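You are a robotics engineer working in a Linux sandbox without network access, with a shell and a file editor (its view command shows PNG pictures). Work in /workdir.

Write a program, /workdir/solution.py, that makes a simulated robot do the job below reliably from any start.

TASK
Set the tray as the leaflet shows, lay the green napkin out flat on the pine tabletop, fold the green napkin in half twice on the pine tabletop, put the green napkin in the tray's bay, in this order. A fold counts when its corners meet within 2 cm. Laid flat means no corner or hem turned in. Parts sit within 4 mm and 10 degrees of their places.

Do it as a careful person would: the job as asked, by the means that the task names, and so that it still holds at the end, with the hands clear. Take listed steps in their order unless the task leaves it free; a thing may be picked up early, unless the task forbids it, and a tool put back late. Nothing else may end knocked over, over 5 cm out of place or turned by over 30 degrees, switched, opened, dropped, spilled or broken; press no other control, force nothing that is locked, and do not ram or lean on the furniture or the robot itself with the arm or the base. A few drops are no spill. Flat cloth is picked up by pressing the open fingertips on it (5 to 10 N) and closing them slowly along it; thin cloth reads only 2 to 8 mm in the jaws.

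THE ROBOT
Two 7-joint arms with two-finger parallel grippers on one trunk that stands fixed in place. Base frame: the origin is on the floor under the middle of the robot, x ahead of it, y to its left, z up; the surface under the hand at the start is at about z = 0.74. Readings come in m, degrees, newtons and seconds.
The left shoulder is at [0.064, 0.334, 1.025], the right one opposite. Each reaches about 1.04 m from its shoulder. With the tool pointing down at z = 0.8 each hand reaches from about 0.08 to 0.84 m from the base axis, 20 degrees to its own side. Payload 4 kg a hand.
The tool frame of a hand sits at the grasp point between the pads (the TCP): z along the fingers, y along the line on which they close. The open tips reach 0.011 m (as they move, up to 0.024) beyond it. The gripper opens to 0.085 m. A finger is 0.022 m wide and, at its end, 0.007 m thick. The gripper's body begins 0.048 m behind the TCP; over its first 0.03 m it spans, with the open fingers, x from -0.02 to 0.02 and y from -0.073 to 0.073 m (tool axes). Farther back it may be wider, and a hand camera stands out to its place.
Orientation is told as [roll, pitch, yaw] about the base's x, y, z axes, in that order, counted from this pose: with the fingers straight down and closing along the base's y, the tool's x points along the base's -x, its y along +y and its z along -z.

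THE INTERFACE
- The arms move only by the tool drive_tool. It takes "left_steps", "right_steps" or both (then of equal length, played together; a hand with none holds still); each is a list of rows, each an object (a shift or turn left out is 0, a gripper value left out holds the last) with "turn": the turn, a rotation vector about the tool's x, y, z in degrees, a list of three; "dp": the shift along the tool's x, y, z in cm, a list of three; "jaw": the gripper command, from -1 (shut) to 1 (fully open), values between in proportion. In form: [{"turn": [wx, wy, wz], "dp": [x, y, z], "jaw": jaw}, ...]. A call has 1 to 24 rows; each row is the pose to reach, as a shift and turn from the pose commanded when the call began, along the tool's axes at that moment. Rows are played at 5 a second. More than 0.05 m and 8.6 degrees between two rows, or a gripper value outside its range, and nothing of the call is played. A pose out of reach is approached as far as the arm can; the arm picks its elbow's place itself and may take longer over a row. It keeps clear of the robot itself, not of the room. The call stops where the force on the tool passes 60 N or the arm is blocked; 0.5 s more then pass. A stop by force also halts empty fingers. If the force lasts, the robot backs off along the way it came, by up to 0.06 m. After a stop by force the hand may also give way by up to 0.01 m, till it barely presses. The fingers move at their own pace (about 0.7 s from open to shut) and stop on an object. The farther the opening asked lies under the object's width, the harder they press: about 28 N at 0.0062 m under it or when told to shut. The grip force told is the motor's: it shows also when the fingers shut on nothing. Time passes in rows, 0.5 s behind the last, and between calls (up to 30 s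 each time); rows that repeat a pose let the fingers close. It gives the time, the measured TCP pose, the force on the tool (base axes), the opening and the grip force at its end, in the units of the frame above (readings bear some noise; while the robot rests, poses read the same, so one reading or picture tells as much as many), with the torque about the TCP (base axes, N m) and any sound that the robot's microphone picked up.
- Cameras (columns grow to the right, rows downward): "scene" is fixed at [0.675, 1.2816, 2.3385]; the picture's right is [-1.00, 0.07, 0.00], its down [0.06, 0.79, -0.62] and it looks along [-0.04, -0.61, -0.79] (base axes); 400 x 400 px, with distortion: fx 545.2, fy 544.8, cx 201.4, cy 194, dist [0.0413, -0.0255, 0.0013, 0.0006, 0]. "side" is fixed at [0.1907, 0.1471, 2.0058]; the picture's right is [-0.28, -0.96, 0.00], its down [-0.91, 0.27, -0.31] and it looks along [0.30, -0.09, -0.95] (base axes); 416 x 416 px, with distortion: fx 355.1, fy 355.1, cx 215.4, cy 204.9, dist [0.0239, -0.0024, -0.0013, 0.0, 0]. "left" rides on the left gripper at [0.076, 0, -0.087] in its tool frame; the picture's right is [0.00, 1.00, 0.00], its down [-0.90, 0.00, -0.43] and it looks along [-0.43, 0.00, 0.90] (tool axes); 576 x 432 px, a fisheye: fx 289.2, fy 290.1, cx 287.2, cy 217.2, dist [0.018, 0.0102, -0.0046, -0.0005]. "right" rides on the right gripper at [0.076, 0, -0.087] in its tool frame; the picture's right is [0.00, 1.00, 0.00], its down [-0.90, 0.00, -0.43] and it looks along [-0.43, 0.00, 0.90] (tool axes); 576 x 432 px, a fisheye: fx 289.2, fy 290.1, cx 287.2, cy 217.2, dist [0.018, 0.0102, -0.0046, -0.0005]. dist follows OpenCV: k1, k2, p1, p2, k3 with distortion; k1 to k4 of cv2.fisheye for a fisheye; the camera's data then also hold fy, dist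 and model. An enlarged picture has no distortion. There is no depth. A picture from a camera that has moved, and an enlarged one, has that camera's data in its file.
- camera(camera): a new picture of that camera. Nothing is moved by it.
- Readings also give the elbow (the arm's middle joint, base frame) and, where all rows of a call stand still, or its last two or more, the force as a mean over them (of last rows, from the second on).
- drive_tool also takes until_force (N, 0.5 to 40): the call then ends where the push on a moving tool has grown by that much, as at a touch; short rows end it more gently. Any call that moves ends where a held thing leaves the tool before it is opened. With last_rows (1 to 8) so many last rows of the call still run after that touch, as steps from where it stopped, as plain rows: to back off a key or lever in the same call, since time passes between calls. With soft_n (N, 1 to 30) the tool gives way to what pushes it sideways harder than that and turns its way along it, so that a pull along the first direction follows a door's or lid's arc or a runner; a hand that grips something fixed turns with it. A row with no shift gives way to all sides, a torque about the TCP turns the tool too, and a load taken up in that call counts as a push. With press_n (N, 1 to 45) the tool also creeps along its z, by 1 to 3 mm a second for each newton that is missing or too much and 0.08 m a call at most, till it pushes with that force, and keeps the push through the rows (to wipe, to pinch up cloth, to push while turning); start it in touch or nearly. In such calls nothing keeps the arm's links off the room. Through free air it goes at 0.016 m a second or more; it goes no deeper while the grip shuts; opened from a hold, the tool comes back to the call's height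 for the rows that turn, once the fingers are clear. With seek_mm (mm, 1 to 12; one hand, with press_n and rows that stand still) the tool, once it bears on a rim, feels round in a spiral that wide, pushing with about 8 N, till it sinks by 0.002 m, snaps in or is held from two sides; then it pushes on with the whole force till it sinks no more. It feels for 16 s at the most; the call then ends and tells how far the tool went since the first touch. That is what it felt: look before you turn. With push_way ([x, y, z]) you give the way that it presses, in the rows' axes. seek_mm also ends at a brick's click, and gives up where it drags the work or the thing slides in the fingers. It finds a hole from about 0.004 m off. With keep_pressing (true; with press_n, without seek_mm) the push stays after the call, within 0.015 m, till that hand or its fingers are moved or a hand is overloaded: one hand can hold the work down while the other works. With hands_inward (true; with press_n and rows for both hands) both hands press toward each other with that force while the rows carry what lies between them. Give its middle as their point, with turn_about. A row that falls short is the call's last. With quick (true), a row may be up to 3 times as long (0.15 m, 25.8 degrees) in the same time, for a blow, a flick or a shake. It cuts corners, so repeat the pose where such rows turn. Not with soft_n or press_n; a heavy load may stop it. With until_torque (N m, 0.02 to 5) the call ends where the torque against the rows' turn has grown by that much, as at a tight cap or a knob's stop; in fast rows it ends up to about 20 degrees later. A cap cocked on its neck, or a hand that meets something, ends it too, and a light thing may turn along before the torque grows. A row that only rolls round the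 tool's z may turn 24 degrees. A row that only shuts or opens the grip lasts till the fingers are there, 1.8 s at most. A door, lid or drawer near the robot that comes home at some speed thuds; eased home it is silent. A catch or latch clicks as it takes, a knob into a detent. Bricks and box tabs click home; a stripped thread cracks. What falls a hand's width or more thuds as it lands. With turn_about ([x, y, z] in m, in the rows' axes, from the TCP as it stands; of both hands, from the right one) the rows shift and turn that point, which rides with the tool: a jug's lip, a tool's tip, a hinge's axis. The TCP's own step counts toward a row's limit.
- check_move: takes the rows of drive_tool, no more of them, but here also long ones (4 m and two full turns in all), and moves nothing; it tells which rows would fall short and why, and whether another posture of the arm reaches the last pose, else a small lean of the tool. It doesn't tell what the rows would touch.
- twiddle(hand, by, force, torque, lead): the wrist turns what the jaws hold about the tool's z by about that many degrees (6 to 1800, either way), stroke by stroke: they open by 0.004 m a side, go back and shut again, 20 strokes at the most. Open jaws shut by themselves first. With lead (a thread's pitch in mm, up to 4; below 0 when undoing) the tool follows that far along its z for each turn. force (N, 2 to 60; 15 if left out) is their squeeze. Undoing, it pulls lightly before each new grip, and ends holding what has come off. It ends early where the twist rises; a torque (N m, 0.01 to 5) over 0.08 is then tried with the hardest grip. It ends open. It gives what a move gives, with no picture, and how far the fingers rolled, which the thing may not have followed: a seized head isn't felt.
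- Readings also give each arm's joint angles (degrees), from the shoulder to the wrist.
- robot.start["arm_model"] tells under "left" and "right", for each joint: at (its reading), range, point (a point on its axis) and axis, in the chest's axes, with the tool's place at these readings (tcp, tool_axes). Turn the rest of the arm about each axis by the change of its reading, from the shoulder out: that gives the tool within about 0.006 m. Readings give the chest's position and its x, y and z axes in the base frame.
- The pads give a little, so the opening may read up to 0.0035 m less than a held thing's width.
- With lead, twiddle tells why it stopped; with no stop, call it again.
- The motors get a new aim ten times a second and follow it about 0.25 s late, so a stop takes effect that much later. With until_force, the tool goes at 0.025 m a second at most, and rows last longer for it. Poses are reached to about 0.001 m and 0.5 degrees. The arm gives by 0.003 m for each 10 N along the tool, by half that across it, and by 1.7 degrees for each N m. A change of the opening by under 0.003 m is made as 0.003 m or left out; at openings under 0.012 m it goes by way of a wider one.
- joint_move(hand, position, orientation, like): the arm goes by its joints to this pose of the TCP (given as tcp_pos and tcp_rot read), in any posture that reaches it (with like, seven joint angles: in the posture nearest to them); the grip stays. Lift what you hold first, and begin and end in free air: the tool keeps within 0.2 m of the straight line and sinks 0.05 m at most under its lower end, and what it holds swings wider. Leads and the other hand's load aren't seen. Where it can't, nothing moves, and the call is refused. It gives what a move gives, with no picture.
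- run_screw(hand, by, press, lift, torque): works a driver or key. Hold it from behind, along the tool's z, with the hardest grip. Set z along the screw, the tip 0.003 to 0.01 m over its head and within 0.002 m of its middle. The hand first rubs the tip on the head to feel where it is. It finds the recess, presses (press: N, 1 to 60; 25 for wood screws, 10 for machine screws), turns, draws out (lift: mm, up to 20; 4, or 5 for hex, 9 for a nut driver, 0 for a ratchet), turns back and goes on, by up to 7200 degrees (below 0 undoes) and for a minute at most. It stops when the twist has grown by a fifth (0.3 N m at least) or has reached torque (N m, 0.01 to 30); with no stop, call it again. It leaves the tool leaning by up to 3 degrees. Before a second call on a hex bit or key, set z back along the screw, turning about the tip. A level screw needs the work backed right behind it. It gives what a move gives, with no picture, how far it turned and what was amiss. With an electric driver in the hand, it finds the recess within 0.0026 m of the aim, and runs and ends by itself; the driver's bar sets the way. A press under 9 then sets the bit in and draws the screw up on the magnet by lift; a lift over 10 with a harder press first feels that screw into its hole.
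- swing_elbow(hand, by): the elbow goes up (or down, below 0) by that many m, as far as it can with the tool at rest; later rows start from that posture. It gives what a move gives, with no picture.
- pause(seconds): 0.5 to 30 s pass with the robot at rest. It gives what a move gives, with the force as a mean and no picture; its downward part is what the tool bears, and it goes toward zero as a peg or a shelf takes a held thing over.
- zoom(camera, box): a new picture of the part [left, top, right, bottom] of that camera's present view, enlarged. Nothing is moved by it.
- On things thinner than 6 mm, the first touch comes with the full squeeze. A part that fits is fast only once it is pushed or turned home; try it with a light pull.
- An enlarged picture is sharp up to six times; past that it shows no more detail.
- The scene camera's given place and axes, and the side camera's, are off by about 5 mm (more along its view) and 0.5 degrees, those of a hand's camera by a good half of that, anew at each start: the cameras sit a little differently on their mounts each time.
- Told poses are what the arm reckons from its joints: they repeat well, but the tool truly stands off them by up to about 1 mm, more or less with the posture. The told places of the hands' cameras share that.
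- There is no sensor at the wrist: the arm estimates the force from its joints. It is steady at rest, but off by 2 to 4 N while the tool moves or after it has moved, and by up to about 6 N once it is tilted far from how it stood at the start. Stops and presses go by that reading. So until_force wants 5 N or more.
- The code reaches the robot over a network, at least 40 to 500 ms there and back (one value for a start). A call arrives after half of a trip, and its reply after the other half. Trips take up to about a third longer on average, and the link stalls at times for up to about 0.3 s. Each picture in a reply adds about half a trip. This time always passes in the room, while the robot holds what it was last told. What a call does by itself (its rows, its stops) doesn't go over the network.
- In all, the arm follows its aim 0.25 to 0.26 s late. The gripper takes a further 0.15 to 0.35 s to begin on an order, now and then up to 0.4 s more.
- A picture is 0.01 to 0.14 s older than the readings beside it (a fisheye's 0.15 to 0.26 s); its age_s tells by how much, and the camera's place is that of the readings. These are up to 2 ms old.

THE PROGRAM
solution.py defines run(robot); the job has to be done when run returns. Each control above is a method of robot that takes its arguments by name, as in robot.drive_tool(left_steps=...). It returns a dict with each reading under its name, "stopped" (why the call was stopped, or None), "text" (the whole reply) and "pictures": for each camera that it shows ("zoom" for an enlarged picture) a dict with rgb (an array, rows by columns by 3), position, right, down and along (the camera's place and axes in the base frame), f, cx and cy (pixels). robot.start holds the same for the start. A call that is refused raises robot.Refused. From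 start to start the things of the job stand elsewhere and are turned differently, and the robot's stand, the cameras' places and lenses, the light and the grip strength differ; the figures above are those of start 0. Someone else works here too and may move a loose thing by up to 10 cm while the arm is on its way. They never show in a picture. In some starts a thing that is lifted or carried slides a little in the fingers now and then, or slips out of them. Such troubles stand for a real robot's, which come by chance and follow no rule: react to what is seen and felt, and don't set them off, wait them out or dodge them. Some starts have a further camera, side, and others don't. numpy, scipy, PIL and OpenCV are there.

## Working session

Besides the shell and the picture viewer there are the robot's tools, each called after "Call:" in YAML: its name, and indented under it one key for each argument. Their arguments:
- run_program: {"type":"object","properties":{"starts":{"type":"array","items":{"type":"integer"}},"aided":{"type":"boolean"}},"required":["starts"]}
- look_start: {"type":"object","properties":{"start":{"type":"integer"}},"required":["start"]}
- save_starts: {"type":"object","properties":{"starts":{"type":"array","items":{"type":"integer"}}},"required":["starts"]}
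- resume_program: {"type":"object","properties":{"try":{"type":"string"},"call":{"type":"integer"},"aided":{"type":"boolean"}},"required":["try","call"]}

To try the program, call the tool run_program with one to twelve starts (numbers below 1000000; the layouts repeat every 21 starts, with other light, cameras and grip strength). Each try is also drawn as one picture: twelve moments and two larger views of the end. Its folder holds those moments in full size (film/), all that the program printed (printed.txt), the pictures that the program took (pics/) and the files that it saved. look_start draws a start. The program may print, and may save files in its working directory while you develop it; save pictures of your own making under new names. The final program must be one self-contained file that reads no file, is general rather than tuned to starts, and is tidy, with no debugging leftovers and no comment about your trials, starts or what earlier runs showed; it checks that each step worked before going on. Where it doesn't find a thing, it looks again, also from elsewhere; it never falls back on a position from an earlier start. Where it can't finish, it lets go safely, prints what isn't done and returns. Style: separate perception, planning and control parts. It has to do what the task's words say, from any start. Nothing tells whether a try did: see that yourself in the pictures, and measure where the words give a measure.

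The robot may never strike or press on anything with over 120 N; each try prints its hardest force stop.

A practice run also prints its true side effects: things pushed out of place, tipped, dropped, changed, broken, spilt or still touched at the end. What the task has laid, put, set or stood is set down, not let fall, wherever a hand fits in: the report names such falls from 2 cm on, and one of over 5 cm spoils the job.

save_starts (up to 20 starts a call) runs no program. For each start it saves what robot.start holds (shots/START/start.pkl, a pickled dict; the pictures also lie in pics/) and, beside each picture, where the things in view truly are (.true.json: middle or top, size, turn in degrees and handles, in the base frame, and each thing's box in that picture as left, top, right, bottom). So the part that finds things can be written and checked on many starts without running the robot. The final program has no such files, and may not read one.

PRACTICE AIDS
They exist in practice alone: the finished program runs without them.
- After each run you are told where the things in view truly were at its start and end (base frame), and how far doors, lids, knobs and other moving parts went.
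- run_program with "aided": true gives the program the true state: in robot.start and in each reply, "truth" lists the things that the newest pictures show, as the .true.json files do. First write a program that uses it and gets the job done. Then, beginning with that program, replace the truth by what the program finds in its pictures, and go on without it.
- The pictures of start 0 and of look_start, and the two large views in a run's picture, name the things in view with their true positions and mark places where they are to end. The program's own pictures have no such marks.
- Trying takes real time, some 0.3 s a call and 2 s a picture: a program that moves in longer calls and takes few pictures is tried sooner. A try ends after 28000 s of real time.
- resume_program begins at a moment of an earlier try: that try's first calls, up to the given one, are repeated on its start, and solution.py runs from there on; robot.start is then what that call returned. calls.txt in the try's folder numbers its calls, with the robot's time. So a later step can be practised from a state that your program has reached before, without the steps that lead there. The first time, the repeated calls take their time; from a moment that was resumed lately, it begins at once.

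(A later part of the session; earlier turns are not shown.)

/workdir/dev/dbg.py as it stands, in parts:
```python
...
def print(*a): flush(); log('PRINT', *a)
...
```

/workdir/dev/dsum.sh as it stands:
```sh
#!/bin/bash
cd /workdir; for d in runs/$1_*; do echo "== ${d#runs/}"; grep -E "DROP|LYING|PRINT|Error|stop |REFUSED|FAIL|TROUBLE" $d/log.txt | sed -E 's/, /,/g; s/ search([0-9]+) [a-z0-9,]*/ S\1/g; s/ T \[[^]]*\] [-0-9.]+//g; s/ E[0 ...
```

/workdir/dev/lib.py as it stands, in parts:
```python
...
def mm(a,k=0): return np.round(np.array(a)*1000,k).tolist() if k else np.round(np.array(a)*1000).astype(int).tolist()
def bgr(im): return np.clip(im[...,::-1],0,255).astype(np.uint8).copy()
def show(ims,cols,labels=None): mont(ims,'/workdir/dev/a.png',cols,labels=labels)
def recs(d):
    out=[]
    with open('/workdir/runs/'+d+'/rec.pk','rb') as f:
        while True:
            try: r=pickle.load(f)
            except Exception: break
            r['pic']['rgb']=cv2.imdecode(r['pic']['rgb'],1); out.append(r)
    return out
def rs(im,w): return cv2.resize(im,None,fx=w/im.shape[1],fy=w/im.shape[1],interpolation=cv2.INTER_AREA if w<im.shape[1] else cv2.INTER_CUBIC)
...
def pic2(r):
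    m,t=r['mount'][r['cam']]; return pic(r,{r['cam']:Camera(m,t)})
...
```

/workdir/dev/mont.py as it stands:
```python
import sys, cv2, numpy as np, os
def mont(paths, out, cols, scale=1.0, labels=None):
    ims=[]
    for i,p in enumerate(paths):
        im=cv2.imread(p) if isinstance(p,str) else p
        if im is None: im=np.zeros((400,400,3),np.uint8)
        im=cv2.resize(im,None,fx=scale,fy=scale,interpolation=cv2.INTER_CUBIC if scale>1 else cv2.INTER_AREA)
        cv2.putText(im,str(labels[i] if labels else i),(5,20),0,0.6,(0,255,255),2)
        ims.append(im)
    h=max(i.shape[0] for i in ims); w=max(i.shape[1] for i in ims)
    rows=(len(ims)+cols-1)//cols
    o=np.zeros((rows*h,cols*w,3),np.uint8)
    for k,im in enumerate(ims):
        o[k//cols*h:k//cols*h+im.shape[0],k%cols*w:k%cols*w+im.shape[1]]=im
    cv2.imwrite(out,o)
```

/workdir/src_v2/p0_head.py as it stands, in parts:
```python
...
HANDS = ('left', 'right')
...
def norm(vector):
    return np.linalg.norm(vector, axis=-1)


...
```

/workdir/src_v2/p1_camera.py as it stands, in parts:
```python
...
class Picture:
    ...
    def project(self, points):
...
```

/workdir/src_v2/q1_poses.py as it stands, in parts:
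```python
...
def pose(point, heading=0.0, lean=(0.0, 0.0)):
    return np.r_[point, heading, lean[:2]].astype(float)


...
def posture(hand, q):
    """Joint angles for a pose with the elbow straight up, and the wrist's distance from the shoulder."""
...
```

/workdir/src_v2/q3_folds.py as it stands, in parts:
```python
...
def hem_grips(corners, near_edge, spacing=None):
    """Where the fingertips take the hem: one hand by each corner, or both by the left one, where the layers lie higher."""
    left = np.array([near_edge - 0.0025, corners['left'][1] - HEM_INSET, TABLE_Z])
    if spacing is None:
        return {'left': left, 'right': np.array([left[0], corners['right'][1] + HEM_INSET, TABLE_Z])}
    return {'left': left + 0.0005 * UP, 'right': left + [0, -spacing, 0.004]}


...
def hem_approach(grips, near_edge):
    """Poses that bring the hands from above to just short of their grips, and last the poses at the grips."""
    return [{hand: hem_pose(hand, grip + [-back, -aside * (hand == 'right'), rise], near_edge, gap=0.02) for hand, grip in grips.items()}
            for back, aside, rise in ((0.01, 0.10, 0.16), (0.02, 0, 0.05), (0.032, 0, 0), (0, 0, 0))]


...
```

```bash
cd /workdir; for d in runs/043_*; do echo "${d#runs/043_start} $(grep -h 'ERR1' $d/log.txt | sed 's/, /,/g' | sed -E 's/.*\| S (\[[^|]*cnr.*)ERR1/\1 ERR1/; s/ J [-0-9 ]*//; s/ t[0-9]+ n/ n/' | cut -c1-330)"; done; for d in runs/043_*; do echo "${d#runs/043_start} $(grep -h 'ERR2' $d/log.txt | sed 's/, /,/g' | sed -E 's/.*\| S (\[[^|]*cnr.*)ERR2/\1 ERR2/; s/ J [-0-9 ]*//; s/ t[0-9]+ n/ n/' | cut -c1-330)"; done
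```

```text
2104 [170,346] -1.5 [348,349] rag 13 ov [11,12] cnr -11 [1,2] cnr -9 [0,1] hem [2.1,1.8]  cnr 243 [1,0] cnr 250 [4,-2] FL dy -4.0 sk -4.8 dw -3.9| S [162,345] 0.5 [177,352] rag 7 ov [-72,-73]  ERR1 [-9,10,0] [6,0,-2] n284
2108 
2110 [169,404] -1.2 [349,348] rag 12 ov [12,11] cnr -11 [0,3] cnr -8 [-1,2] hem [1.5,1.5]  cnr 241 [2,-3] cnr 247 [5,0] FL dy -15.9 sk -5.0 dw -10.1E37 | S [159,396] 0.8 [175,354] rag 9 ov [-69,-73]  ERR1 [-5,-3,-1] [-1,-16,-1] n266
2111 [171,296] -1.5 [349,347] rag 13 ov [10,12] cnr -10 [0,5] cnr -9 [-1,2] hem [1.7,1.7]  cnr 241 [0,-2] cnr 259 [5,1] FL dy -11.2 sk -9.6 dw -10.4| S [165,292] 1.0 [179,353] rag 9 ov [-71,-78]  ERR1 [-3,-5,-1] [8,-9,-2] n251
2114 [169,299] -0.5 [345,347] rag 12 ov [11,10] cnr -11 [2,0] cnr -7 [-1,2] hem [1.5,1.5]  cnr 242 [2,1] cnr 257 [4,-1] FL dy -1.8 sk -9.2 dw -2.3E58 | S [163,299] 1.0 [175,353] rag 8 ov [-71,-77]  ERR1 [-5,0,0] [1,-7,-2] n259
2115 [168,348] -2.0 [350,350] rag 14 ov [12,15] cnr -12 [1,2] cnr -13 [-2,0] hem [1.7,1.7]  cnr 246 [1,-1] cnr 252 [5,1] FL dy -9.3 sk -2.3 dw -9.0| S [163,343] 0.0 [176,351] rag 8 ov [-74,-75]  ERR1 [-4,4,0] [1,-4,-1] n268
2116 [168,349] -2.0 [348,347] rag 12 ov [11,14] cnr -11 [0,1] cnr -14 [-3,1] hem [1.7,1.7]  cnr 240 [0,-1] cnr 246 [4,1] FL dy -12.0 sk -1.1 dw -6.1| S [158,342] 0.8 [176,352] rag 9 ov [-67,-69]  ERR1 [-5,-1,-1] [4,-10,-2] n267
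2117 [168,340] -1.8 [349,350] rag 13 ov [12,14] cnr -11 [0,1] cnr -13 [-3,-1] hem [1.6,1.6]  cnr 244 [1,-3] cnr 241 [4,0] FL dy -14.0 sk 2.3 dw -10.2| S [157,333] -0.5 [175,354] rag 8 ov [-71,-66]  ERR1 [-1,-4,0] [-2,-15,-1] n257
2118 [171,336] -0.5 [346,348] rag 11 ov [10,11] cnr -8 [1,4] cnr -7 [-2,3] hem [1.7,1.2]  cnr 249 [-1,0] cnr 265 [5,3] FL dy -8.3 sk -8.5 dw -10.6| S [170,332] 0.8 [177,352] rag 8 ov [-79,-82]  ERR1 [-3,-3,-1] [6,-7,-1] n251
2119 [171,346] -3.0 [352,352] rag 16 ov [10,15] cnr -11 [0,4] cnr -13 [-2,3] hem [2.0,2.4]  cnr 249 [-1,-2] cnr 262 [7,3] FL dy -11.5 sk -5.5 dw -12.2| S [170,342] 1.0 [175,352] rag 9 ov [-79,-85]  ERR1 [-1,1,0] [4,-4,-2] n263
2120 [169,339] -0.8 [349,349] rag 12 ov [13,10] cnr -11 [2,3] cnr -9 [-1,1] hem [1.7,1.7]  cnr 245 [-1,2] cnr 252 [4,-1] FL dy -4.9 sk -4.7 dw -5.7| S [165,338] -0.8 [175,353] rag 8 ov [-80,-73]  ERR1 [-3,8,-1] [6,-3,-2] n253
2128 [165,355] 0.2 [334,344] rag 17 ov [15,11] cnr -19 [3,5] cnr -10 [1,5] hem [2.0,1.6]  cnr 236 [-1,-1] cnr 245 [6,-6] FL dy 1.7 sk -8.8 dw 24.4| S [157,347] 2.2 [174,349] rag 9 ov [-62,-77]  ERR1 [4,13,-1] [2,-6,-3] n329
2104 [161,395] -0.5 [350,176] rag 7 ov [16,18] cnr -20 hem [2.8,2.1]  cnr 236E25 | S [151,383] 2.2 [176,184] rag 9 ov [-59,-69]  ERR2 16 [[0,9],[0,-7],[-1,-1],[2,-2]] n315
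2108 
2110 [165,414] -3.2 [355,174] rag 9 ov [14,17] cnr -16 hem [1.9,1.9]  cnr 256E37 | S [170,397] 2.5 [178,178] rag 14 ov [-76,-86]  ERR2 20 [[9,5],[-11,1],[5,0],[-3,-4]] n296
2111 [161,391] 1.2 [352,177] rag 7 ov [19,16] cnr -23 hem [3.5,2.0]  cnr 242E32 | S [158,388] 1.5 [183,182] rag 14 ov [-64,-68]  ERR2 17 [[0,6],[-1,-6],[8,2],[-8,-3]] n288
2114 [162,367] -0.5 [351,174] rag 8 ov [15,17] cnr -19 hem [4.4,2.1]  cnr 250E43 | S [165,363] -0.8 [179,183] rag 10 ov [-76,-77]  ERR2 13 [[4,8],[-3,-3],[4,-2],[-3,-3]] n289
2115 [161,396] -0.5 [351,175] rag 7 ov [15,17] cnr -19 hem [3.6,1.9]  cnr 243E62 | S [161,394] 0.0 [182,182] rag 11 ov [-71,-71]  ERR2 14 [[-3,8],[0,-3],[5,-2],[-3,-4]] n299
2116 [162,423] -2.5 [348,174] rag 9 ov [16,16] cnr -18 hem [3.6,2.1]  cnr 247E65 | S [160,417] -0.8 [179,181] rag 13 ov [-71,-71]  ERR2 16 [[7,5],[-7,-2],[2,1],[-1,-5]] n298
2117 [166,393] -1.5 [352,175] rag 8 ov [15,14] cnr -17 hem [1.9,1.9]  cnr 254E50 | S [167,389] 2.5 [180,181] rag 11 ov [-72,-84]  ERR2 17 [[7,4],[-10,0],[5,-2],[-3,-2]] n287
2118 [165,345] -1.2 [352,175] rag 8 ov [15,17] cnr -15 hem [1.9,1.9]  cnr 250| S [166,343] 3.2 [180,181] rag 12 ov [-71,-83]  ERR2 13 [[6,5],[-4,-5],[3,1],[-6,-1]] n280
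2119 [160,398] -0.5 [352,175] rag 7 ov [18,20] cnr -22 hem [2.8,2.0]  cnr 246E37 | S [161,398] 1.8 [180,180] rag 12 ov [-68,-73]  ERR2 11 [[0,4],[-1,-3],[5,1],[-4,-3]] n293
2120 [160,396] 0.0 [353,175] rag 7 ov [16,18] cnr -17 hem [2.4,1.9]  cnr 243E33 | S [163,405] 0.8 [179,181] rag 12 ov [-72,-75]  ERR2 10 [[-2,5],[-1,-5],[5,0],[-1,-1]] n283
2128 [161,399] -1.0 [349,174] rag 9 ov [15,18] cnr -20 hem [2.0,2.0]  cnr 255E28 | S [177,407] 1.0 [179,182] rag 12 ov [-87,-90]  ERR2 18 [[-9,1],[3,-4],[9,-1],[-3,4]] n361
```

```bash
cd /workdir/dev; cat lib.py | head -50; cat > t60.py <<'EOF'
from lib import *
import glob
def C(r):
    o=[t for t in r['truth'] if t['name']=='green napkin']; return np.array(o[0]['own_corners']) if o else None
for d in sorted(glob.glob('/workdir/runs/043_*'))+sorted(glob.glob('/workdir/runs/035_*')):
    R=recs(d.split('/')[-1]); i=[k for k,r in enumerate(R) if r['tag']=='near']
    if len(i)<2: continue
    i=i[0]; c=C(R[i-1]); c0=C([r for r in R if r['tag']=='survey'][0])
    def shape(c):
        u=(c[3]+c[2]-c[0]-c[1])[:2]/2; v=(c[0]+c[3]-c[1]-c[2])[:2]/2
        return '%5.1f'%(1000*u@v/norm(v)), mm([norm(c[0]-c[1]),norm(c[3]-c[2]),norm(c[0]-c[3]),norm(c[1]-c[2])])
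    m=C(R[i]); L,Rr=[np.array(R[i]['st'][h+'_tcp_pos']) for h in HANDS]; e=C(R[i+2])
    k=((e[2]-e[1])[0]-(e[3]-e[0])[0])/2; y=((e[2]-e[1])[1]+(e[3]-e[0])[1])/2
    mdy=(m[2]+m[3]-m[0]-m[1])[1]/2; msk=((m[3]-m[2])[0]-(m[0]-m[1])[0])/2
    print(d[-4:],'pre',*shape(c),'| mid C0-L',mm(m[0]-L),'C1-R',mm(m[1]-Rr),'dy %.0f sk %.0f'%(mdy*1e3,msk*1e3),mm([norm(m[0]-m[1]),norm(m[3]-m[2])]),'| k %.1f e %.1f I %.1f'%(k*1e3,y*1e3,(k-y)*1e3),mm([norm(e[0]-e[1]),norm(e[3]-e[2])]))
EOF
python t60.py | sed 's/, /,/g'
```

```text
import glob,json,pickle,sys,os
sys.path.insert(0,'/workdir/dev')
for _f in sorted(glob.glob('/workdir/src/[pq]*.py')): exec(compile(open(_f).read(),_f,'exec'))
from mont import mont
np.set_printoptions(precision=4, suppress=True, linewidth=200, legacy='1.25')
def loadpic(f):
    d=json.load(open(f[:-4]+'.json')); d['rgb']=cv2.imread(f)[:,:,::-1].copy(); return d
def mm(a,k=0): return np.round(np.array(a)*1000,k).tolist() if k else np.round(np.array(a)*1000).astype(int).tolist()
def bgr(im): return np.clip(im[...,::-1],0,255).astype(np.uint8).copy()
def show(ims,cols,labels=None): mont(ims,'/workdir/dev/a.png',cols,labels=labels)
def recs(d):
    out=[]
    with open('/workdir/runs/'+d+'/rec.pk','rb') as f:
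        while True:
            try: r=pickle.load(f)
            except Exception: break
            r['pic']['rgb']=cv2.imdecode(r['pic']['rgb'],1); out.append(r)
    return out
def rs(im,w): return cv2.resize(im,None,fx=w/im.shape[1],fy=w/im.shape[1],interpolation=cv2.INTER_AREA if w<im.shape[1] else cv2.INTER_CUBIC)
def pic(r,cams):
    p=Picture(r['pic'],cams[r['cam']],np.array(r['st'][r['cam']+'_tcp_pos']),r['st'][r['cam']+'_finger_gap']); p.rgb=r['pic']['rgb']; return p
def newcams(): return {h:Camera(np.zeros(6)) for h in HANDS}
def draw(p,contours=(),reach=0.002,k=1,mask=True):
    im=bgr(p.rgb)
    if mask: im[p.clear==0]=im[p.clear==0]*[1,1,0.6]+[40,0,0]
    im=cv2.resize(im,None,fx=k,fy=k,interpolation=cv2.INTER_CUBIC)
    for c in contours:
        o,f,s=c.trace(reach)
        for u,oo,ff,ss in zip(p.project(c.points),o,f,s):
            if ss: cv2.circle(im,tuple(np.round(((u+.5)*k-.5)*8).astype(int).tolist()),8,(0,255,0) if ff>.25 and abs(oo)<.0008 else (0,0,255),-1,cv2.LINE_AA,3)
    return im
def ttray(r):
    for o in r['truth']:
        if o['name']=="tray's bay": return Frame(o['top'][0]+.061,o['top'][1],0)
KINDS={k.name:k for k in (CUP,CANDLE,CARD,WHITE_PUMPKIN,ORANGE_PUMPKIN,SALT,PEPPER)}
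ABB={k.name.split()[-2][:4]+k.name.split()[-1][:3]:k for k in KINDS.values()}
def calib(R):
    C=newcams(); ps=[pic(r,C) for r in R[:6]]; g,sup=fit_tray(ps,ttray(R[0]),0.008,C['right']); ps=[pic(r,C) for r in R[:6]+[r for r in R if r['tag'].startswith('aim')][:1]]; g,sup=fit_tray(ps,g,0.003,C['right']); return C,g
def truth_part(r,kind,near=None):
    os_=[o for o in r['truth'] if o['name']==kind.name]
    if not os_: return None
    if near is None:
        d=r['pic']; A=np.c_[d['right'],d['down'],d['along']]
        def off(o): l=(np.array(o['centre'])-d['position'])@A; return norm(l[:2]/l[2]*d['f']+[d['cx']-288,d['cy']-288])+1000*l[2]
        o=min(os_,key=off)
    else: o=min(os_,key=lambda o:norm(np.array(o['centre'][:2])-near[:2]))
    return Part(kind,np.r_[o['centre'][:2],o['foot_top_z'][0]],yaw_axes(o['yaw']+90),o['tilt'])
STARTS=(0,2,5,8,11,12,13,16)
def pic2(r):
    m,t=r['mount'][r['cam']]; return pic(r,{r['cam']:Camera(m,t)})
2104 pre  -6.0 [353,354,349,346] | mid C0-L [-1,0,-6] C1-R [0,-2,-10] dy -2 sk -2 [350,354] | k 7.5 e 5.0 I 2.5 [344,354]
2110 pre  -6.4 [353,354,348,346] | mid C0-L [0,-2,-12] C1-R [0,7,-7] dy -17 sk -2 [340,353] | k 2.0 e -9.5 I 11.5 [340,353]
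2111 pre  -6.0 [352,354,347,347] | mid C0-L [-1,-1,-12] C1-R [-1,-3,-14] dy -8 sk -6 [350,353] | k 5.5 e -7.0 I 12.5 [349,353]
2114 pre  -6.9 [353,352,349,346] | mid C0-L [0,0,-11] C1-R [0,-4,-13] dy 2 sk -6 [348,353] | k 3.0 e -3.5 I 6.5 [346,353]
2115 pre  -5.9 [354,354,346,348] | mid C0-L [0,0,-9] C1-R [0,0,-8] dy -8 sk -1 [350,354] | k 2.5 e 0.0 I 2.5 [344,352]
2116 pre  -6.5 [352,353,348,346] | mid C0-L [0,0,-9] C1-R [0,6,-4] dy -14 sk -1 [339,354] | k 4.5 e -5.5 I 10.0 [345,354]
2117 pre  -6.0 [353,353,347,347] | mid C0-L [0,1,-12] C1-R [0,9,-2] dy -17 sk 2 [344,354] | k -0.5 e -9.5 I 9.0 [342,353]
2118 pre  -6.9 [354,353,348,347] | mid C0-L [0,0,-12] C1-R [0,-5,-15] dy -7 sk -5 [353,353] | k 4.5 e -5.0 I 9.5 [349,353]
2119 pre  -6.5 [354,353,349,351] | mid C0-L [0,-1,-12] C1-R [0,-5,-8] dy -7 sk -3 [352,353] | k 2.5 e -1.5 I 4.0 [347,352]
2120 pre  -6.4 [354,353,348,348] | mid C0-L [0,-3,-7] C1-R [0,-2,-14] dy -3 sk 1 [350,354] | k 4.5 e 2.5 I 2.0 [343,354]
2128 pre   9.4 [328,354,347,341] | mid C0-L [0,-7,-3] C1-R [-1,-6,-10] dy 13 sk -1 [323,353] | k -1.0 e 3.5 I -4.5 [333,352]
t231 pre  -6.5 [351,353,350,347] | mid C0-L [1,0,-12] C1-R [1,-3,-14] dy -4 sk -6 [350,353] | k 8.5 e -2.0 I 10.5 [347,352]
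t232 pre  -6.5 [353,351,348,347] | mid C0-L [0,3,-12] C1-R [1,-3,-11] dy -6 sk -3 [349,352] | k 4.5 e -3.5 I 8.0 [346,351]Traceback (most recent call last):
  File "/workdir/dev/t60.py", line 12, in <module>
    m=C(R[i]); L,Rr=[np.array(R[i]['st'][h+'_tcp_pos']) for h in HANDS]; e=C(R[i+2])
                                                                             ~^^^^^
IndexError: list index out of range
```

```bash
cd /workdir/dev; cat > t61.py <<'EOF'
from lib import *
def C(r):
    o=[t for t in r['truth'] if t['name']=='green napkin']; return np.array(o[0]['own_corners']) if o else None
ims=[];lab=[]
for s in sys.argv[2:]:
    R=recs(sys.argv[1]+'_start'+s); i=[k for k,r in enumerate(R) if r['tag']=='near'][0]
    for k,c,h in ((i-2,0,.05),(i-1,1,.05),(i,0,.04),(i+1,1,.04),(i+2,3,.05),(i+2,2,.05)):
        p=pic2(R[k]); u=p.project(C(R[k])); d=norm(C(R[k])[c]-p.position); w=int(min(130,290*h/d)); im=bgr(cv2.getRectSubPix(p.rgb,(2*w,2*w),tuple(map(float,u[c])))); im=rs(im,250)
        for j in range(4): cv2.circle(im,tuple(((u[j]-u[c])*125/w+125).astype(int).tolist()),3,[(0,0,255),(0,0,255),(255,0,0),(255,0,0)][j],-1)
        ims.append(im); lab.append(s+' '+R[k]['tag']+' '+R[k]['cam'][0]+str(c))
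show(ims,6,lab)
EOF
python t61.py 043 2110 2117 2104 2111 2115
```

```text
(no output)
```

View /workdir/dev/a.png

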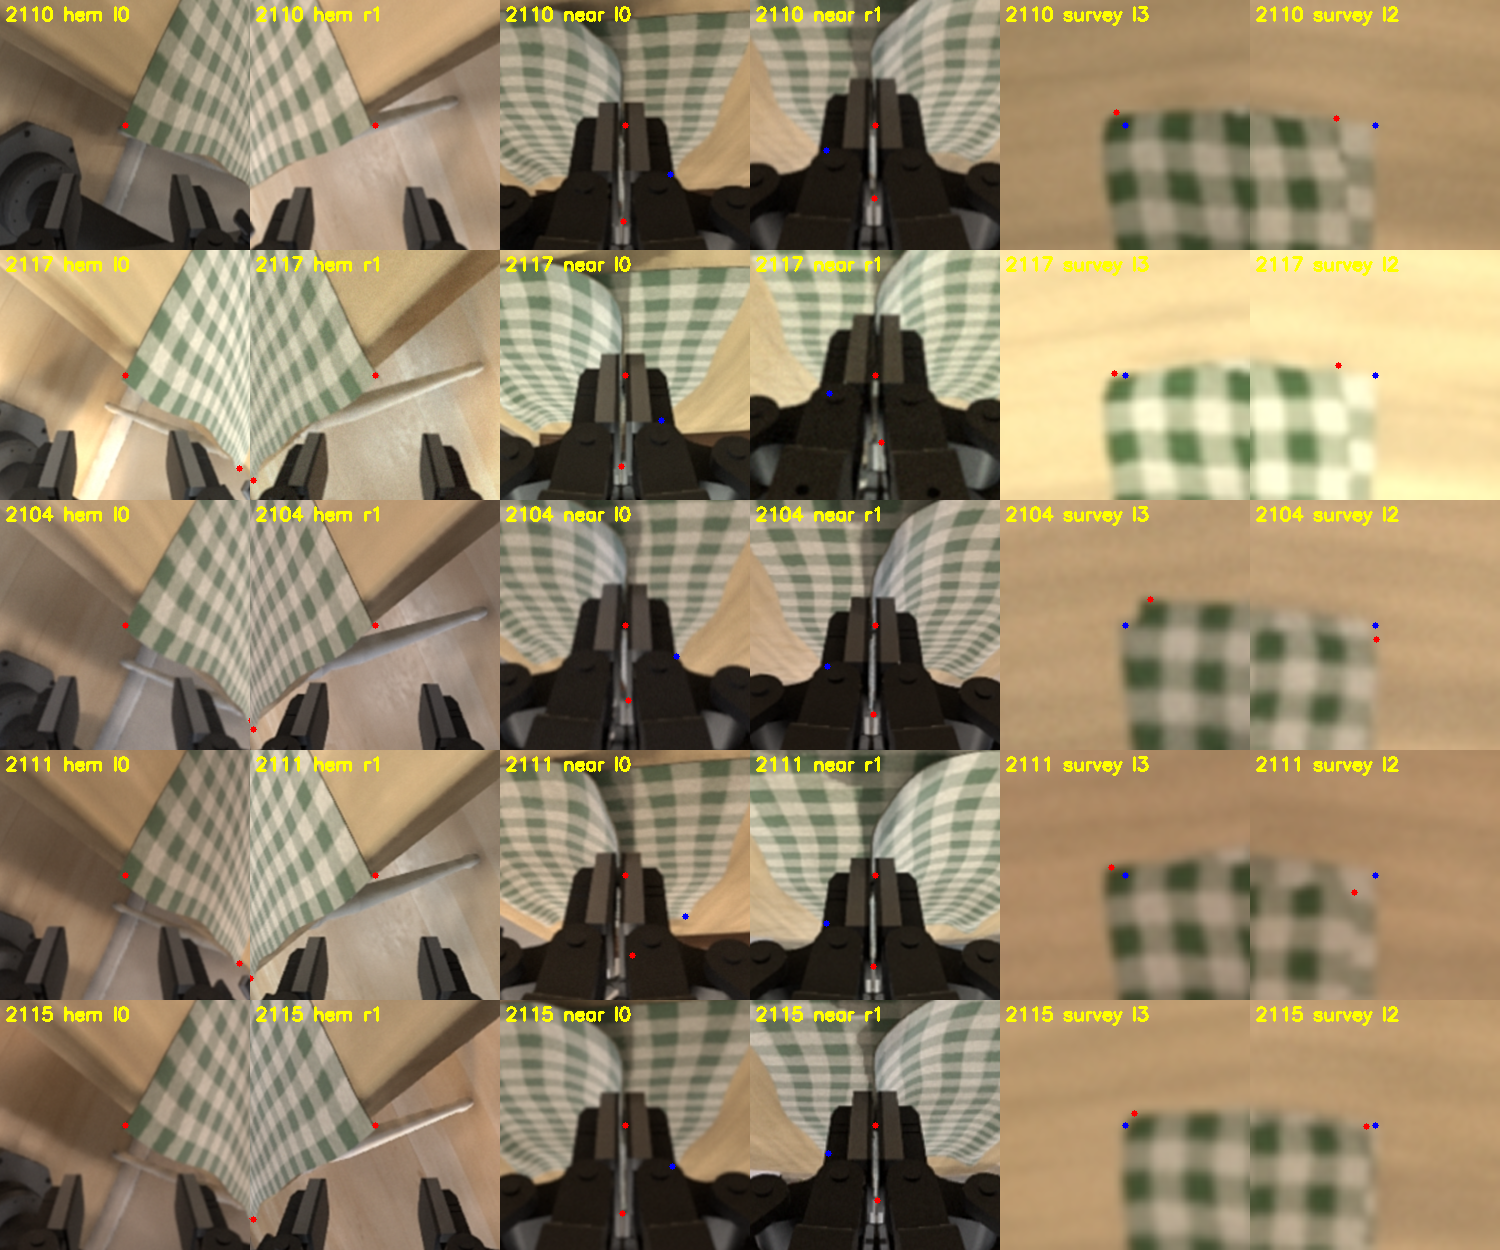

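```bash
cd /workdir; for b in 032 033 034 035; do d=$(ls -d runs/${b}_* | head -1); echo "== $b"; grep -n -A9 -E "^def (first_landing|landing|fold_landing)|    def fold\(" $d/solution.py | grep -v '"""' | cut -c1-200 | head -32; done; for d in runs/032_* runs/033_*; do grep -h 'ERR1' $d/log.txt | sed 's/, /,/g' | sed -E 's/.*\| S (\[[^|]*cnr.*)ERR1/\1 ERR1/; s/ J [-0-9 ]*//; s/ t[0-9]+ n/ n/' | cut -c1-230; done
```

```text
== 032
919:def first_landing(targets, y, spacing, near_edge):
922-    middle, skew = (targets['left'] + targets['right']) / 2, (targets['left'] - targets['right'])[0] / 2
923-    share = (skew - (middle[1] - y)) / 2 + 0.002
924-    return hem_poses(np.array([middle[0] - 0.015, y - share - 0.002, TABLE_Z + 0.013]), spacing, near_edge, skew=0.9 * share - 0.001)
925-
926-
927-def second_landing(targets, y, spacing, near_edge):
--
1491:    def fold(self, grips, corners, stretch, landing):
1493-        if not self.take_hem(grips, HEM_GAP):
1494-            return False
1495-        y, spacing = (grips['left'][1] + grips['right'][1]) / 2, grips['left'][1] - grips['right'][1] + stretch
1496-        arc = fold_arc(y, spacing, self.edge)
1497-        self.arms.move(arc, 0.0, step=0.02, hold=1)
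1498-        if not self.holds():
1499-            self.arms.move(arc[-2::-1], 0.0, step=0.02)
1500-            self.back_off(hem_approach(grips, self.edge)[:-1], HEM_GAP)
== 033
930:def first_landing(targets, y, spacing, near_edge):
933-    middle, skew = (targets['left'] + targets['right']) / 2, (targets['left'] - targets['right'])[0] / 2
934-    share = (skew - (middle[1] - y)) / 2 + 0.0005
935-    return hem_poses(np.array([middle[0] - 0.0165, y - share - 0.002, TABLE_Z + 0.013]), spacing, near_edge, skew=0.9 * share - 0.001)
936-
937-
938-def second_landing(targets, y, spacing, near_edge):
--
1517:    def fold(self, stretch, landing):
1519-        grips = self.grips
1520-        y, spacing = (grips['left'][1] + grips['right'][1]) / 2, grips['left'][1] - grips['right'][1] + stretch
1521-        arc = fold_arc(y, spacing, self.edge)
1522-        self.arms.move(arc, 0.0, step=0.02, hold=1)
1523-        if not self.holds():
1524-            self.arms.move(arc[-2::-1], 0.0, step=0.02)
1525-            self.back_off(hem_approach(grips, self.edge)[:-1], HEM_GAP)
1526-            return False
== 034
1015:def first_landing(targets, y, spacing, near_edge):
1018-    middle, skew = (targets['left'] + targets['right']) / 2, (targets['left'] - targets['right'])[0] / 2
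1019-    share = (skew - (middle[1] - y)) / 2 + 0.0005
1020-    return hem_poses(np.array([middle[0] - 0.015, y - share - 0.002, TABLE_Z + 0.013]), spacing, near_edge, skew=0.9 * share - 0.0035)
1021-
1022-
1023-def second_landing(targets, y, spacing, near_edge):
--
1642:    def fold(self, stretch, landing):
1644-        grips = self.grips
1645-        y, spacing = (grips['left'][1] + grips['right'][1]) / 2, grips['left'][1] - grips['right'][1] + stretch
1646-        arc = fold_arc(y, spacing, self.edge)
1647-        self.arms.move(arc, 0.0, step=0.02, hold=1)
1648-        if not self.holds():
1649-            self.arms.move(arc[-2::-1], 0.0, step=0.02)
1650-            self.back_off(hem_approach(grips, self.edge)[:-1], HEM_GAP)
1651-            return False
== 035
1020:def first_landing(targets, y, spacing, near_edge):
1023-    middle, skew = (targets['left'] + targets['right']) / 2, (targets['left'] - targets['right'])[0] / 2
1024-    share = (skew - (middle[1] - y)) / 2 + 0.0005
1025-    return hem_poses(np.array([middle[0] - 0.0145, y - share - 0.002, TABLE_Z + 0.013]), spacing, near_edge, skew=0.9 * share - 0.0021)
1026-
1027-
1028-def second_landing(targets, y, spacing, near_edge):
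--
1647:    def fold(self, stretch, landing):
1649-        grips = self.grips
1650-        y, spacing = (grips['left'][1] + grips['right'][1]) / 2, grips['left'][1] - grips['right'][1] + stretch
1651-        arc = fold_arc(y, spacing, self.edge)
1652-        self.arms.move(arc, 0.0, step=0.02, hold=1)
1653-        if not self.holds():
1654-            self.arms.move(arc[-2::-1], 0.0, step=0.02)
1655-            self.back_off(hem_approach(grips, self.edge)[:-1], HEM_GAP)
1656-            return False
--
1850:def first_landing(targets, y, spacing, near_edge):
1851-    note('FL dy', mm((targets['left'][1]+targets['right'][1])/2-y, 1), 'sk', mm((targets['left']-targets['right'])[0]/2, 1), 'dw', mm((targets['left']-targets['right'])[1]-spacing, 1)); return _f
first_fold k9 | S [172,344] -0.5 [348,348] rag 11 ov [10,14] true [11,6] hem [1.5,1.5]  far 240 [2,-1] far 258 [5,-2] E9 | S [164,343] 0.2 [182,349] rag 12 ov [-71,-73] ERR1 [-8,5,-1] [13,-2,-3] n55
first_fold k10 | S [169,349] -0.5 [347,346] rag 11 ov [12,12] true [12,6] hem [1.5,1.5]  far 232 [-1,-3] far 257 [5,0] | S [157,349] 2.0 [178,350] rag 7 ov [-62,-74] ERR1 [-7,4,0] [12,-1,-2] n55
first_fold k9 | S [170,294] -0.5 [344,349] rag 10 ov [9,12] true [9,6] hem [1.4,1.4]  far 241 [1,0] far 258 [6,-1] E17 | S [162,288] 0.8 [179,351] rag 7 ov [-71,-74] ERR1 [-9,4,-1] [12,-1,-3] n54
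first_fold k9 | S [175,400] 0.2 [349,349] rag 13 ov [12,7] true [9,-2] | S [174,397] -1.5 [354,352] rag 16 ov [13,12] true [9,1] hem [1.7,1.7]  far 246 [2,-3] far 255 [3,0] E49 | S [166,391] 2.2 [175,356] rag 7 ov [-71,-87] ERR1 [
[167,341] -0.5 [346,350] rag 10 ov [13,14] cnr -17 [-4,2] cnr -9 [-2,2] hem [1.7,1.4]  cnr 237 [-2,0] cnr 251 [5,0] | S [157,340] 0.8 [178,353] rag 8 ov [-64,-69]  ERR1 [-1,5,0] [8,-3,-2] n269
[170,298] -0.5 [346,347] rag 11 ov [11,11] cnr -9 [2,3] cnr -7 [-1,1] hem [2.0,1.6]  cnr 242 [0,1] cnr 258 [5,-2] | S [163,295] 1.0 [177,351] rag 9 ov [-72,-76]  ERR1 [-3,3,0] [9,-5,-2] n243
[171,346] -0.5 [348,348] rag 10 ov [10,14] cnr -7 [-1,1] cnr -15 [-9,0] hem [3.6,1.6]  cnr 262 [3,-1] cnr 263 [5,-12] | S [171,342] -0.5 [177,349] rag 8 ov [-84,-80]  ERR1 [-3,4,0] [12,0,-2] n269
[168,298] -1.5 [347,346] rag 13 ov [12,14] cnr -14 [0,3] cnr -10 [-1,1] hem [1.4,1.4]  cnr 242 [0,0] cnr 254 [5,-1] | S [161,298] 0.8 [177,351] rag 9 ov [-71,-73]  ERR1 [-3,6,0] [11,-2,-1] n256
```

```bash
cd /workdir/dev; cat > t62.py <<'EOF'
from lib import *
R=recs('043_start2108')
for r in R[-3:]: print(r['n'],r['tag'],*[r['st'][h+k] for h in HANDS for k in ('_tcp_pos','_joint angles')])
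R=recs('034_start218')
for r in R:
    if r['tag'] in('hem','survey'): print(r['n'],r['tag'],*[r['st'][h+k] for h in ('right',) for k in ('_tcp_pos','_joint angles')])
for e,y in ((.36,.287),(.36,.30),(.26,.35),(.31,.35),(.41,.35),(.26,.4)):
    g=hem_grips({'left':np.array([e,y+.176,0]),'right':np.array([e,y-.176,0])},e); a=hem_approach(g,e)[0]['right']; print(e,y,a.round(2),*[np.round(v,2) for v in posture('right',a)], posture('right',pose([e+.15,-.1,.97],-60,(0,-15)))[0].round())
EOF
python t62.py | cut -c1-220; tail -5 ../runs/043_start2108/calls.txt; grep -l "joint_move" ../runs/0[34]*/log.txt
```

```text
190 survey [0.4977, 0.1334, 1.1123] [-5.9, 20.8, -45.7, 75.9, 17.7, 79.6, -38.5] [0.519, -0.1006, 0.9702] [18.9, 27.5, 1.5, 86.6, -16.8, 62.1, -70.3]
199 survey [0.5184, 0.3026, 1.1132] [-26.4, 18.0, -43.6, 78.4, 15.4, 79.9, -16.3] [0.5189, -0.0999, 0.9704] [18.5, 27.8, 0.8, 86.1, -16.5, 62.6, -70.8]
208 survey [0.4687, 0.2939, 1.1122] [-31.9, 10.5, -46.7, 87.0, 11.2, 77.2, -15.7] [0.5185, -0.1, 0.9703] [18.8, 27.6, 1.4, 86.6, -17.0, 62.1, -69.9]
222 survey [0.5206, -0.1004, 0.9701] [18.8, 27.7, 1.7, 86.4, -17.4, 62.2, -69.6]
231 survey [0.5205, -0.0999, 0.9697] [18.2, 28.1, 0.5, 85.8, -16.5, 62.7, -70.5]
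240 survey [0.5202, -0.1001, 0.9701] [18.7, 27.8, 1.3, 86.2, -16.9, 62.3, -70.0]
249 survey [0.5207, -0.0999, 0.9699] [17.9, 27.9, 0.1, 86.2, -16.4, 62.1, -70.4]
258 survey [0.5203, -0.1004, 0.9702] [18.1, 27.7, 0.4, 86.3, -16.4, 62.0, -70.5]
262 hem [0.3243, 0.1308, 0.755] [56.2, 57.1, -15.5, 132.6, -22.2, -62.5, -78.5]
263 hem [0.3243, 0.1308, 0.755] [56.2, 57.1, -15.5, 132.6, -22.2, -62.5, -78.5]
277 survey [0.5204, -0.0999, 0.9697] [17.7, 27.9, -0.2, 86.2, -16.3, 62.1, -70.8]
283 survey [0.5204, -0.0998, 0.9697] [17.7, 27.9, -0.2, 86.2, -16.3, 62.1, -70.8]
289 survey [0.5204, -0.0998, 0.9697] [17.7, 27.9, -0.2, 86.2, -16.3, 62.1, -70.8]
293 hem [0.3239, 0.3009, 0.76] [72.5, 57.3, -5.1, 102.4, -40.5, -35.0, -68.5]
307 survey [0.5205, -0.0999, 0.97] [17.7, 28.0, -0.2, 86.0, -16.3, 62.4, -70.7]
313 survey [0.5205, -0.0998, 0.97] [17.7, 28.0, -0.2, 86.0, -16.3, 62.4, -70.7]
323 survey [0.5206, -0.0997, 0.9696] [18.3, 27.9, 0.5, 86.2, -16.3, 62.1, -70.7]
329 survey [0.5205, -0.0997, 0.9695] [18.4, 27.9, 0.5, 86.2, -16.3, 62.1, -70.7]
333 hem [0.3239, 0.3154, 0.7596] [73.3, 58.2, -4.7, 99.7, -42.5, -33.9, -66.8]
0.36 0.287 [  0.34   0.02   0.92 -40.   -32.14 -38.3 ] [ 54.83  19.53   0.   148.27  -6.03 -37.86 -88.34] 0.23 [ 19.  26.   0.  89. -16.  61. -72.]
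0.36 0.3 [  0.34   0.03   0.92 -40.   -32.14 -38.3 ] [ 56.8   20.14   0.   146.44  -8.73 -36.69 -87.36] 0.24 [ 19.  26.   0.  89. -16.  61. -72.]
0.26 0.35 [  0.24   0.08   0.92 -34.   -27.96 -41.45] [ 79.35  20.26   0.   146.07 -29.74 -37.74 -81.2 ] 0.24 [ 24.  15.   0. 106. -17.  54. -75.]
0.31 0.35 [  0.29   0.08   0.92 -40.   -32.14 -38.3 ] [ 73.39  21.6    0.   142.24 -31.5  -35.6  -79.06] 0.26 [ 21.  21.   0.  98. -17.  57. -73.]
0.41 0.35 [  0.39   0.08   0.92 -40.   -32.14 -38.3 ] [ 53.92  24.54   0.   134.46  -6.18 -29.07 -87.11] 0.3 [ 17.  32.   0.  78. -16.  66. -71.]
0.26 0.4 [  0.24   0.13   0.92 -34.   -27.96 -41.45] [ 81.32  23.32   0.   137.61 -36.4  -33.51 -75.34] 0.28 [ 24.  15.   0. 106. -17.  54. -75.]
207 445.4 s drive_tool
208 445.7 s camera
209 449.2 s drive_tool
210 450.5 s drive_tool
211 451.5 s drive_tool
../runs/043_start2108/log.txt
```

```bash
cd /workdir; ls; ls src dev | head -120; wc -l src/*; diff -r src src_v2 && echo same
```

```text
dev
pics
runs
shots
solution.py
src
src_v1
src_v2
start0
dev:
a.png
aims.pk
b.png
b2.py
base.py
build.sh
c2.py
c3.py
cl.py
cloth.py
dbg.py
drops.py
dsum.sh
e60.py
e61.py
ed.py
errs.py
first4.py
lib.py
lying.pk
m.py
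mock.py
mont.py
notray.py
pumpk.pk
pumpk2.pk
pumps.pk
recs.py
show.py
solution_v2.py
sum.sh
t1.py
t10.py
t11.py
t12.py
t13.py
t14.py
t15.py
t16.py
t17.py
t18.py
t19.py
t2.py
t20.py
t21.py
t22.py
t23.py
t24.py
t25.py
t26.py
t27.py
t28.py
t29.py
t3.py
t30.py
t31.py
t32.py
t33.py
t4.py
t40.py
t41.py
t42.py
t43.py
t44.py
t45.py
t46.py
t47.py
t48.py
t49.py
t5.py
t50.py
t6.py
t60.py
t61.py
t62.py
t7.py
t8.py
t9.py
topple.py
truth.py
v.py
x1.py

src:
p0_head.py
p1_camera.py
p2_tray.py
p3_parts.py
p4_napkin.py
q1_poses.py
q2_grasps.py
q3_folds.py
r1_arms.py
r2_bench.py
r3_tray.py
r4_napkin.py
r9_run.py
   196 src/p0_head.py
   169 src/p1_camera.py
    79 src/p2_tray.py
   254 src/p3_parts.py
    79 src/p4_napkin.py
   113 src/q1_poses.py
   233 src/q2_grasps.py
   108 src/q3_folds.py
   114 src/r1_arms.py
   144 src/r2_bench.py
   230 src/r3_tray.py
   216 src/r4_napkin.py
    28 src/r9_run.py
  1963 total
same
```

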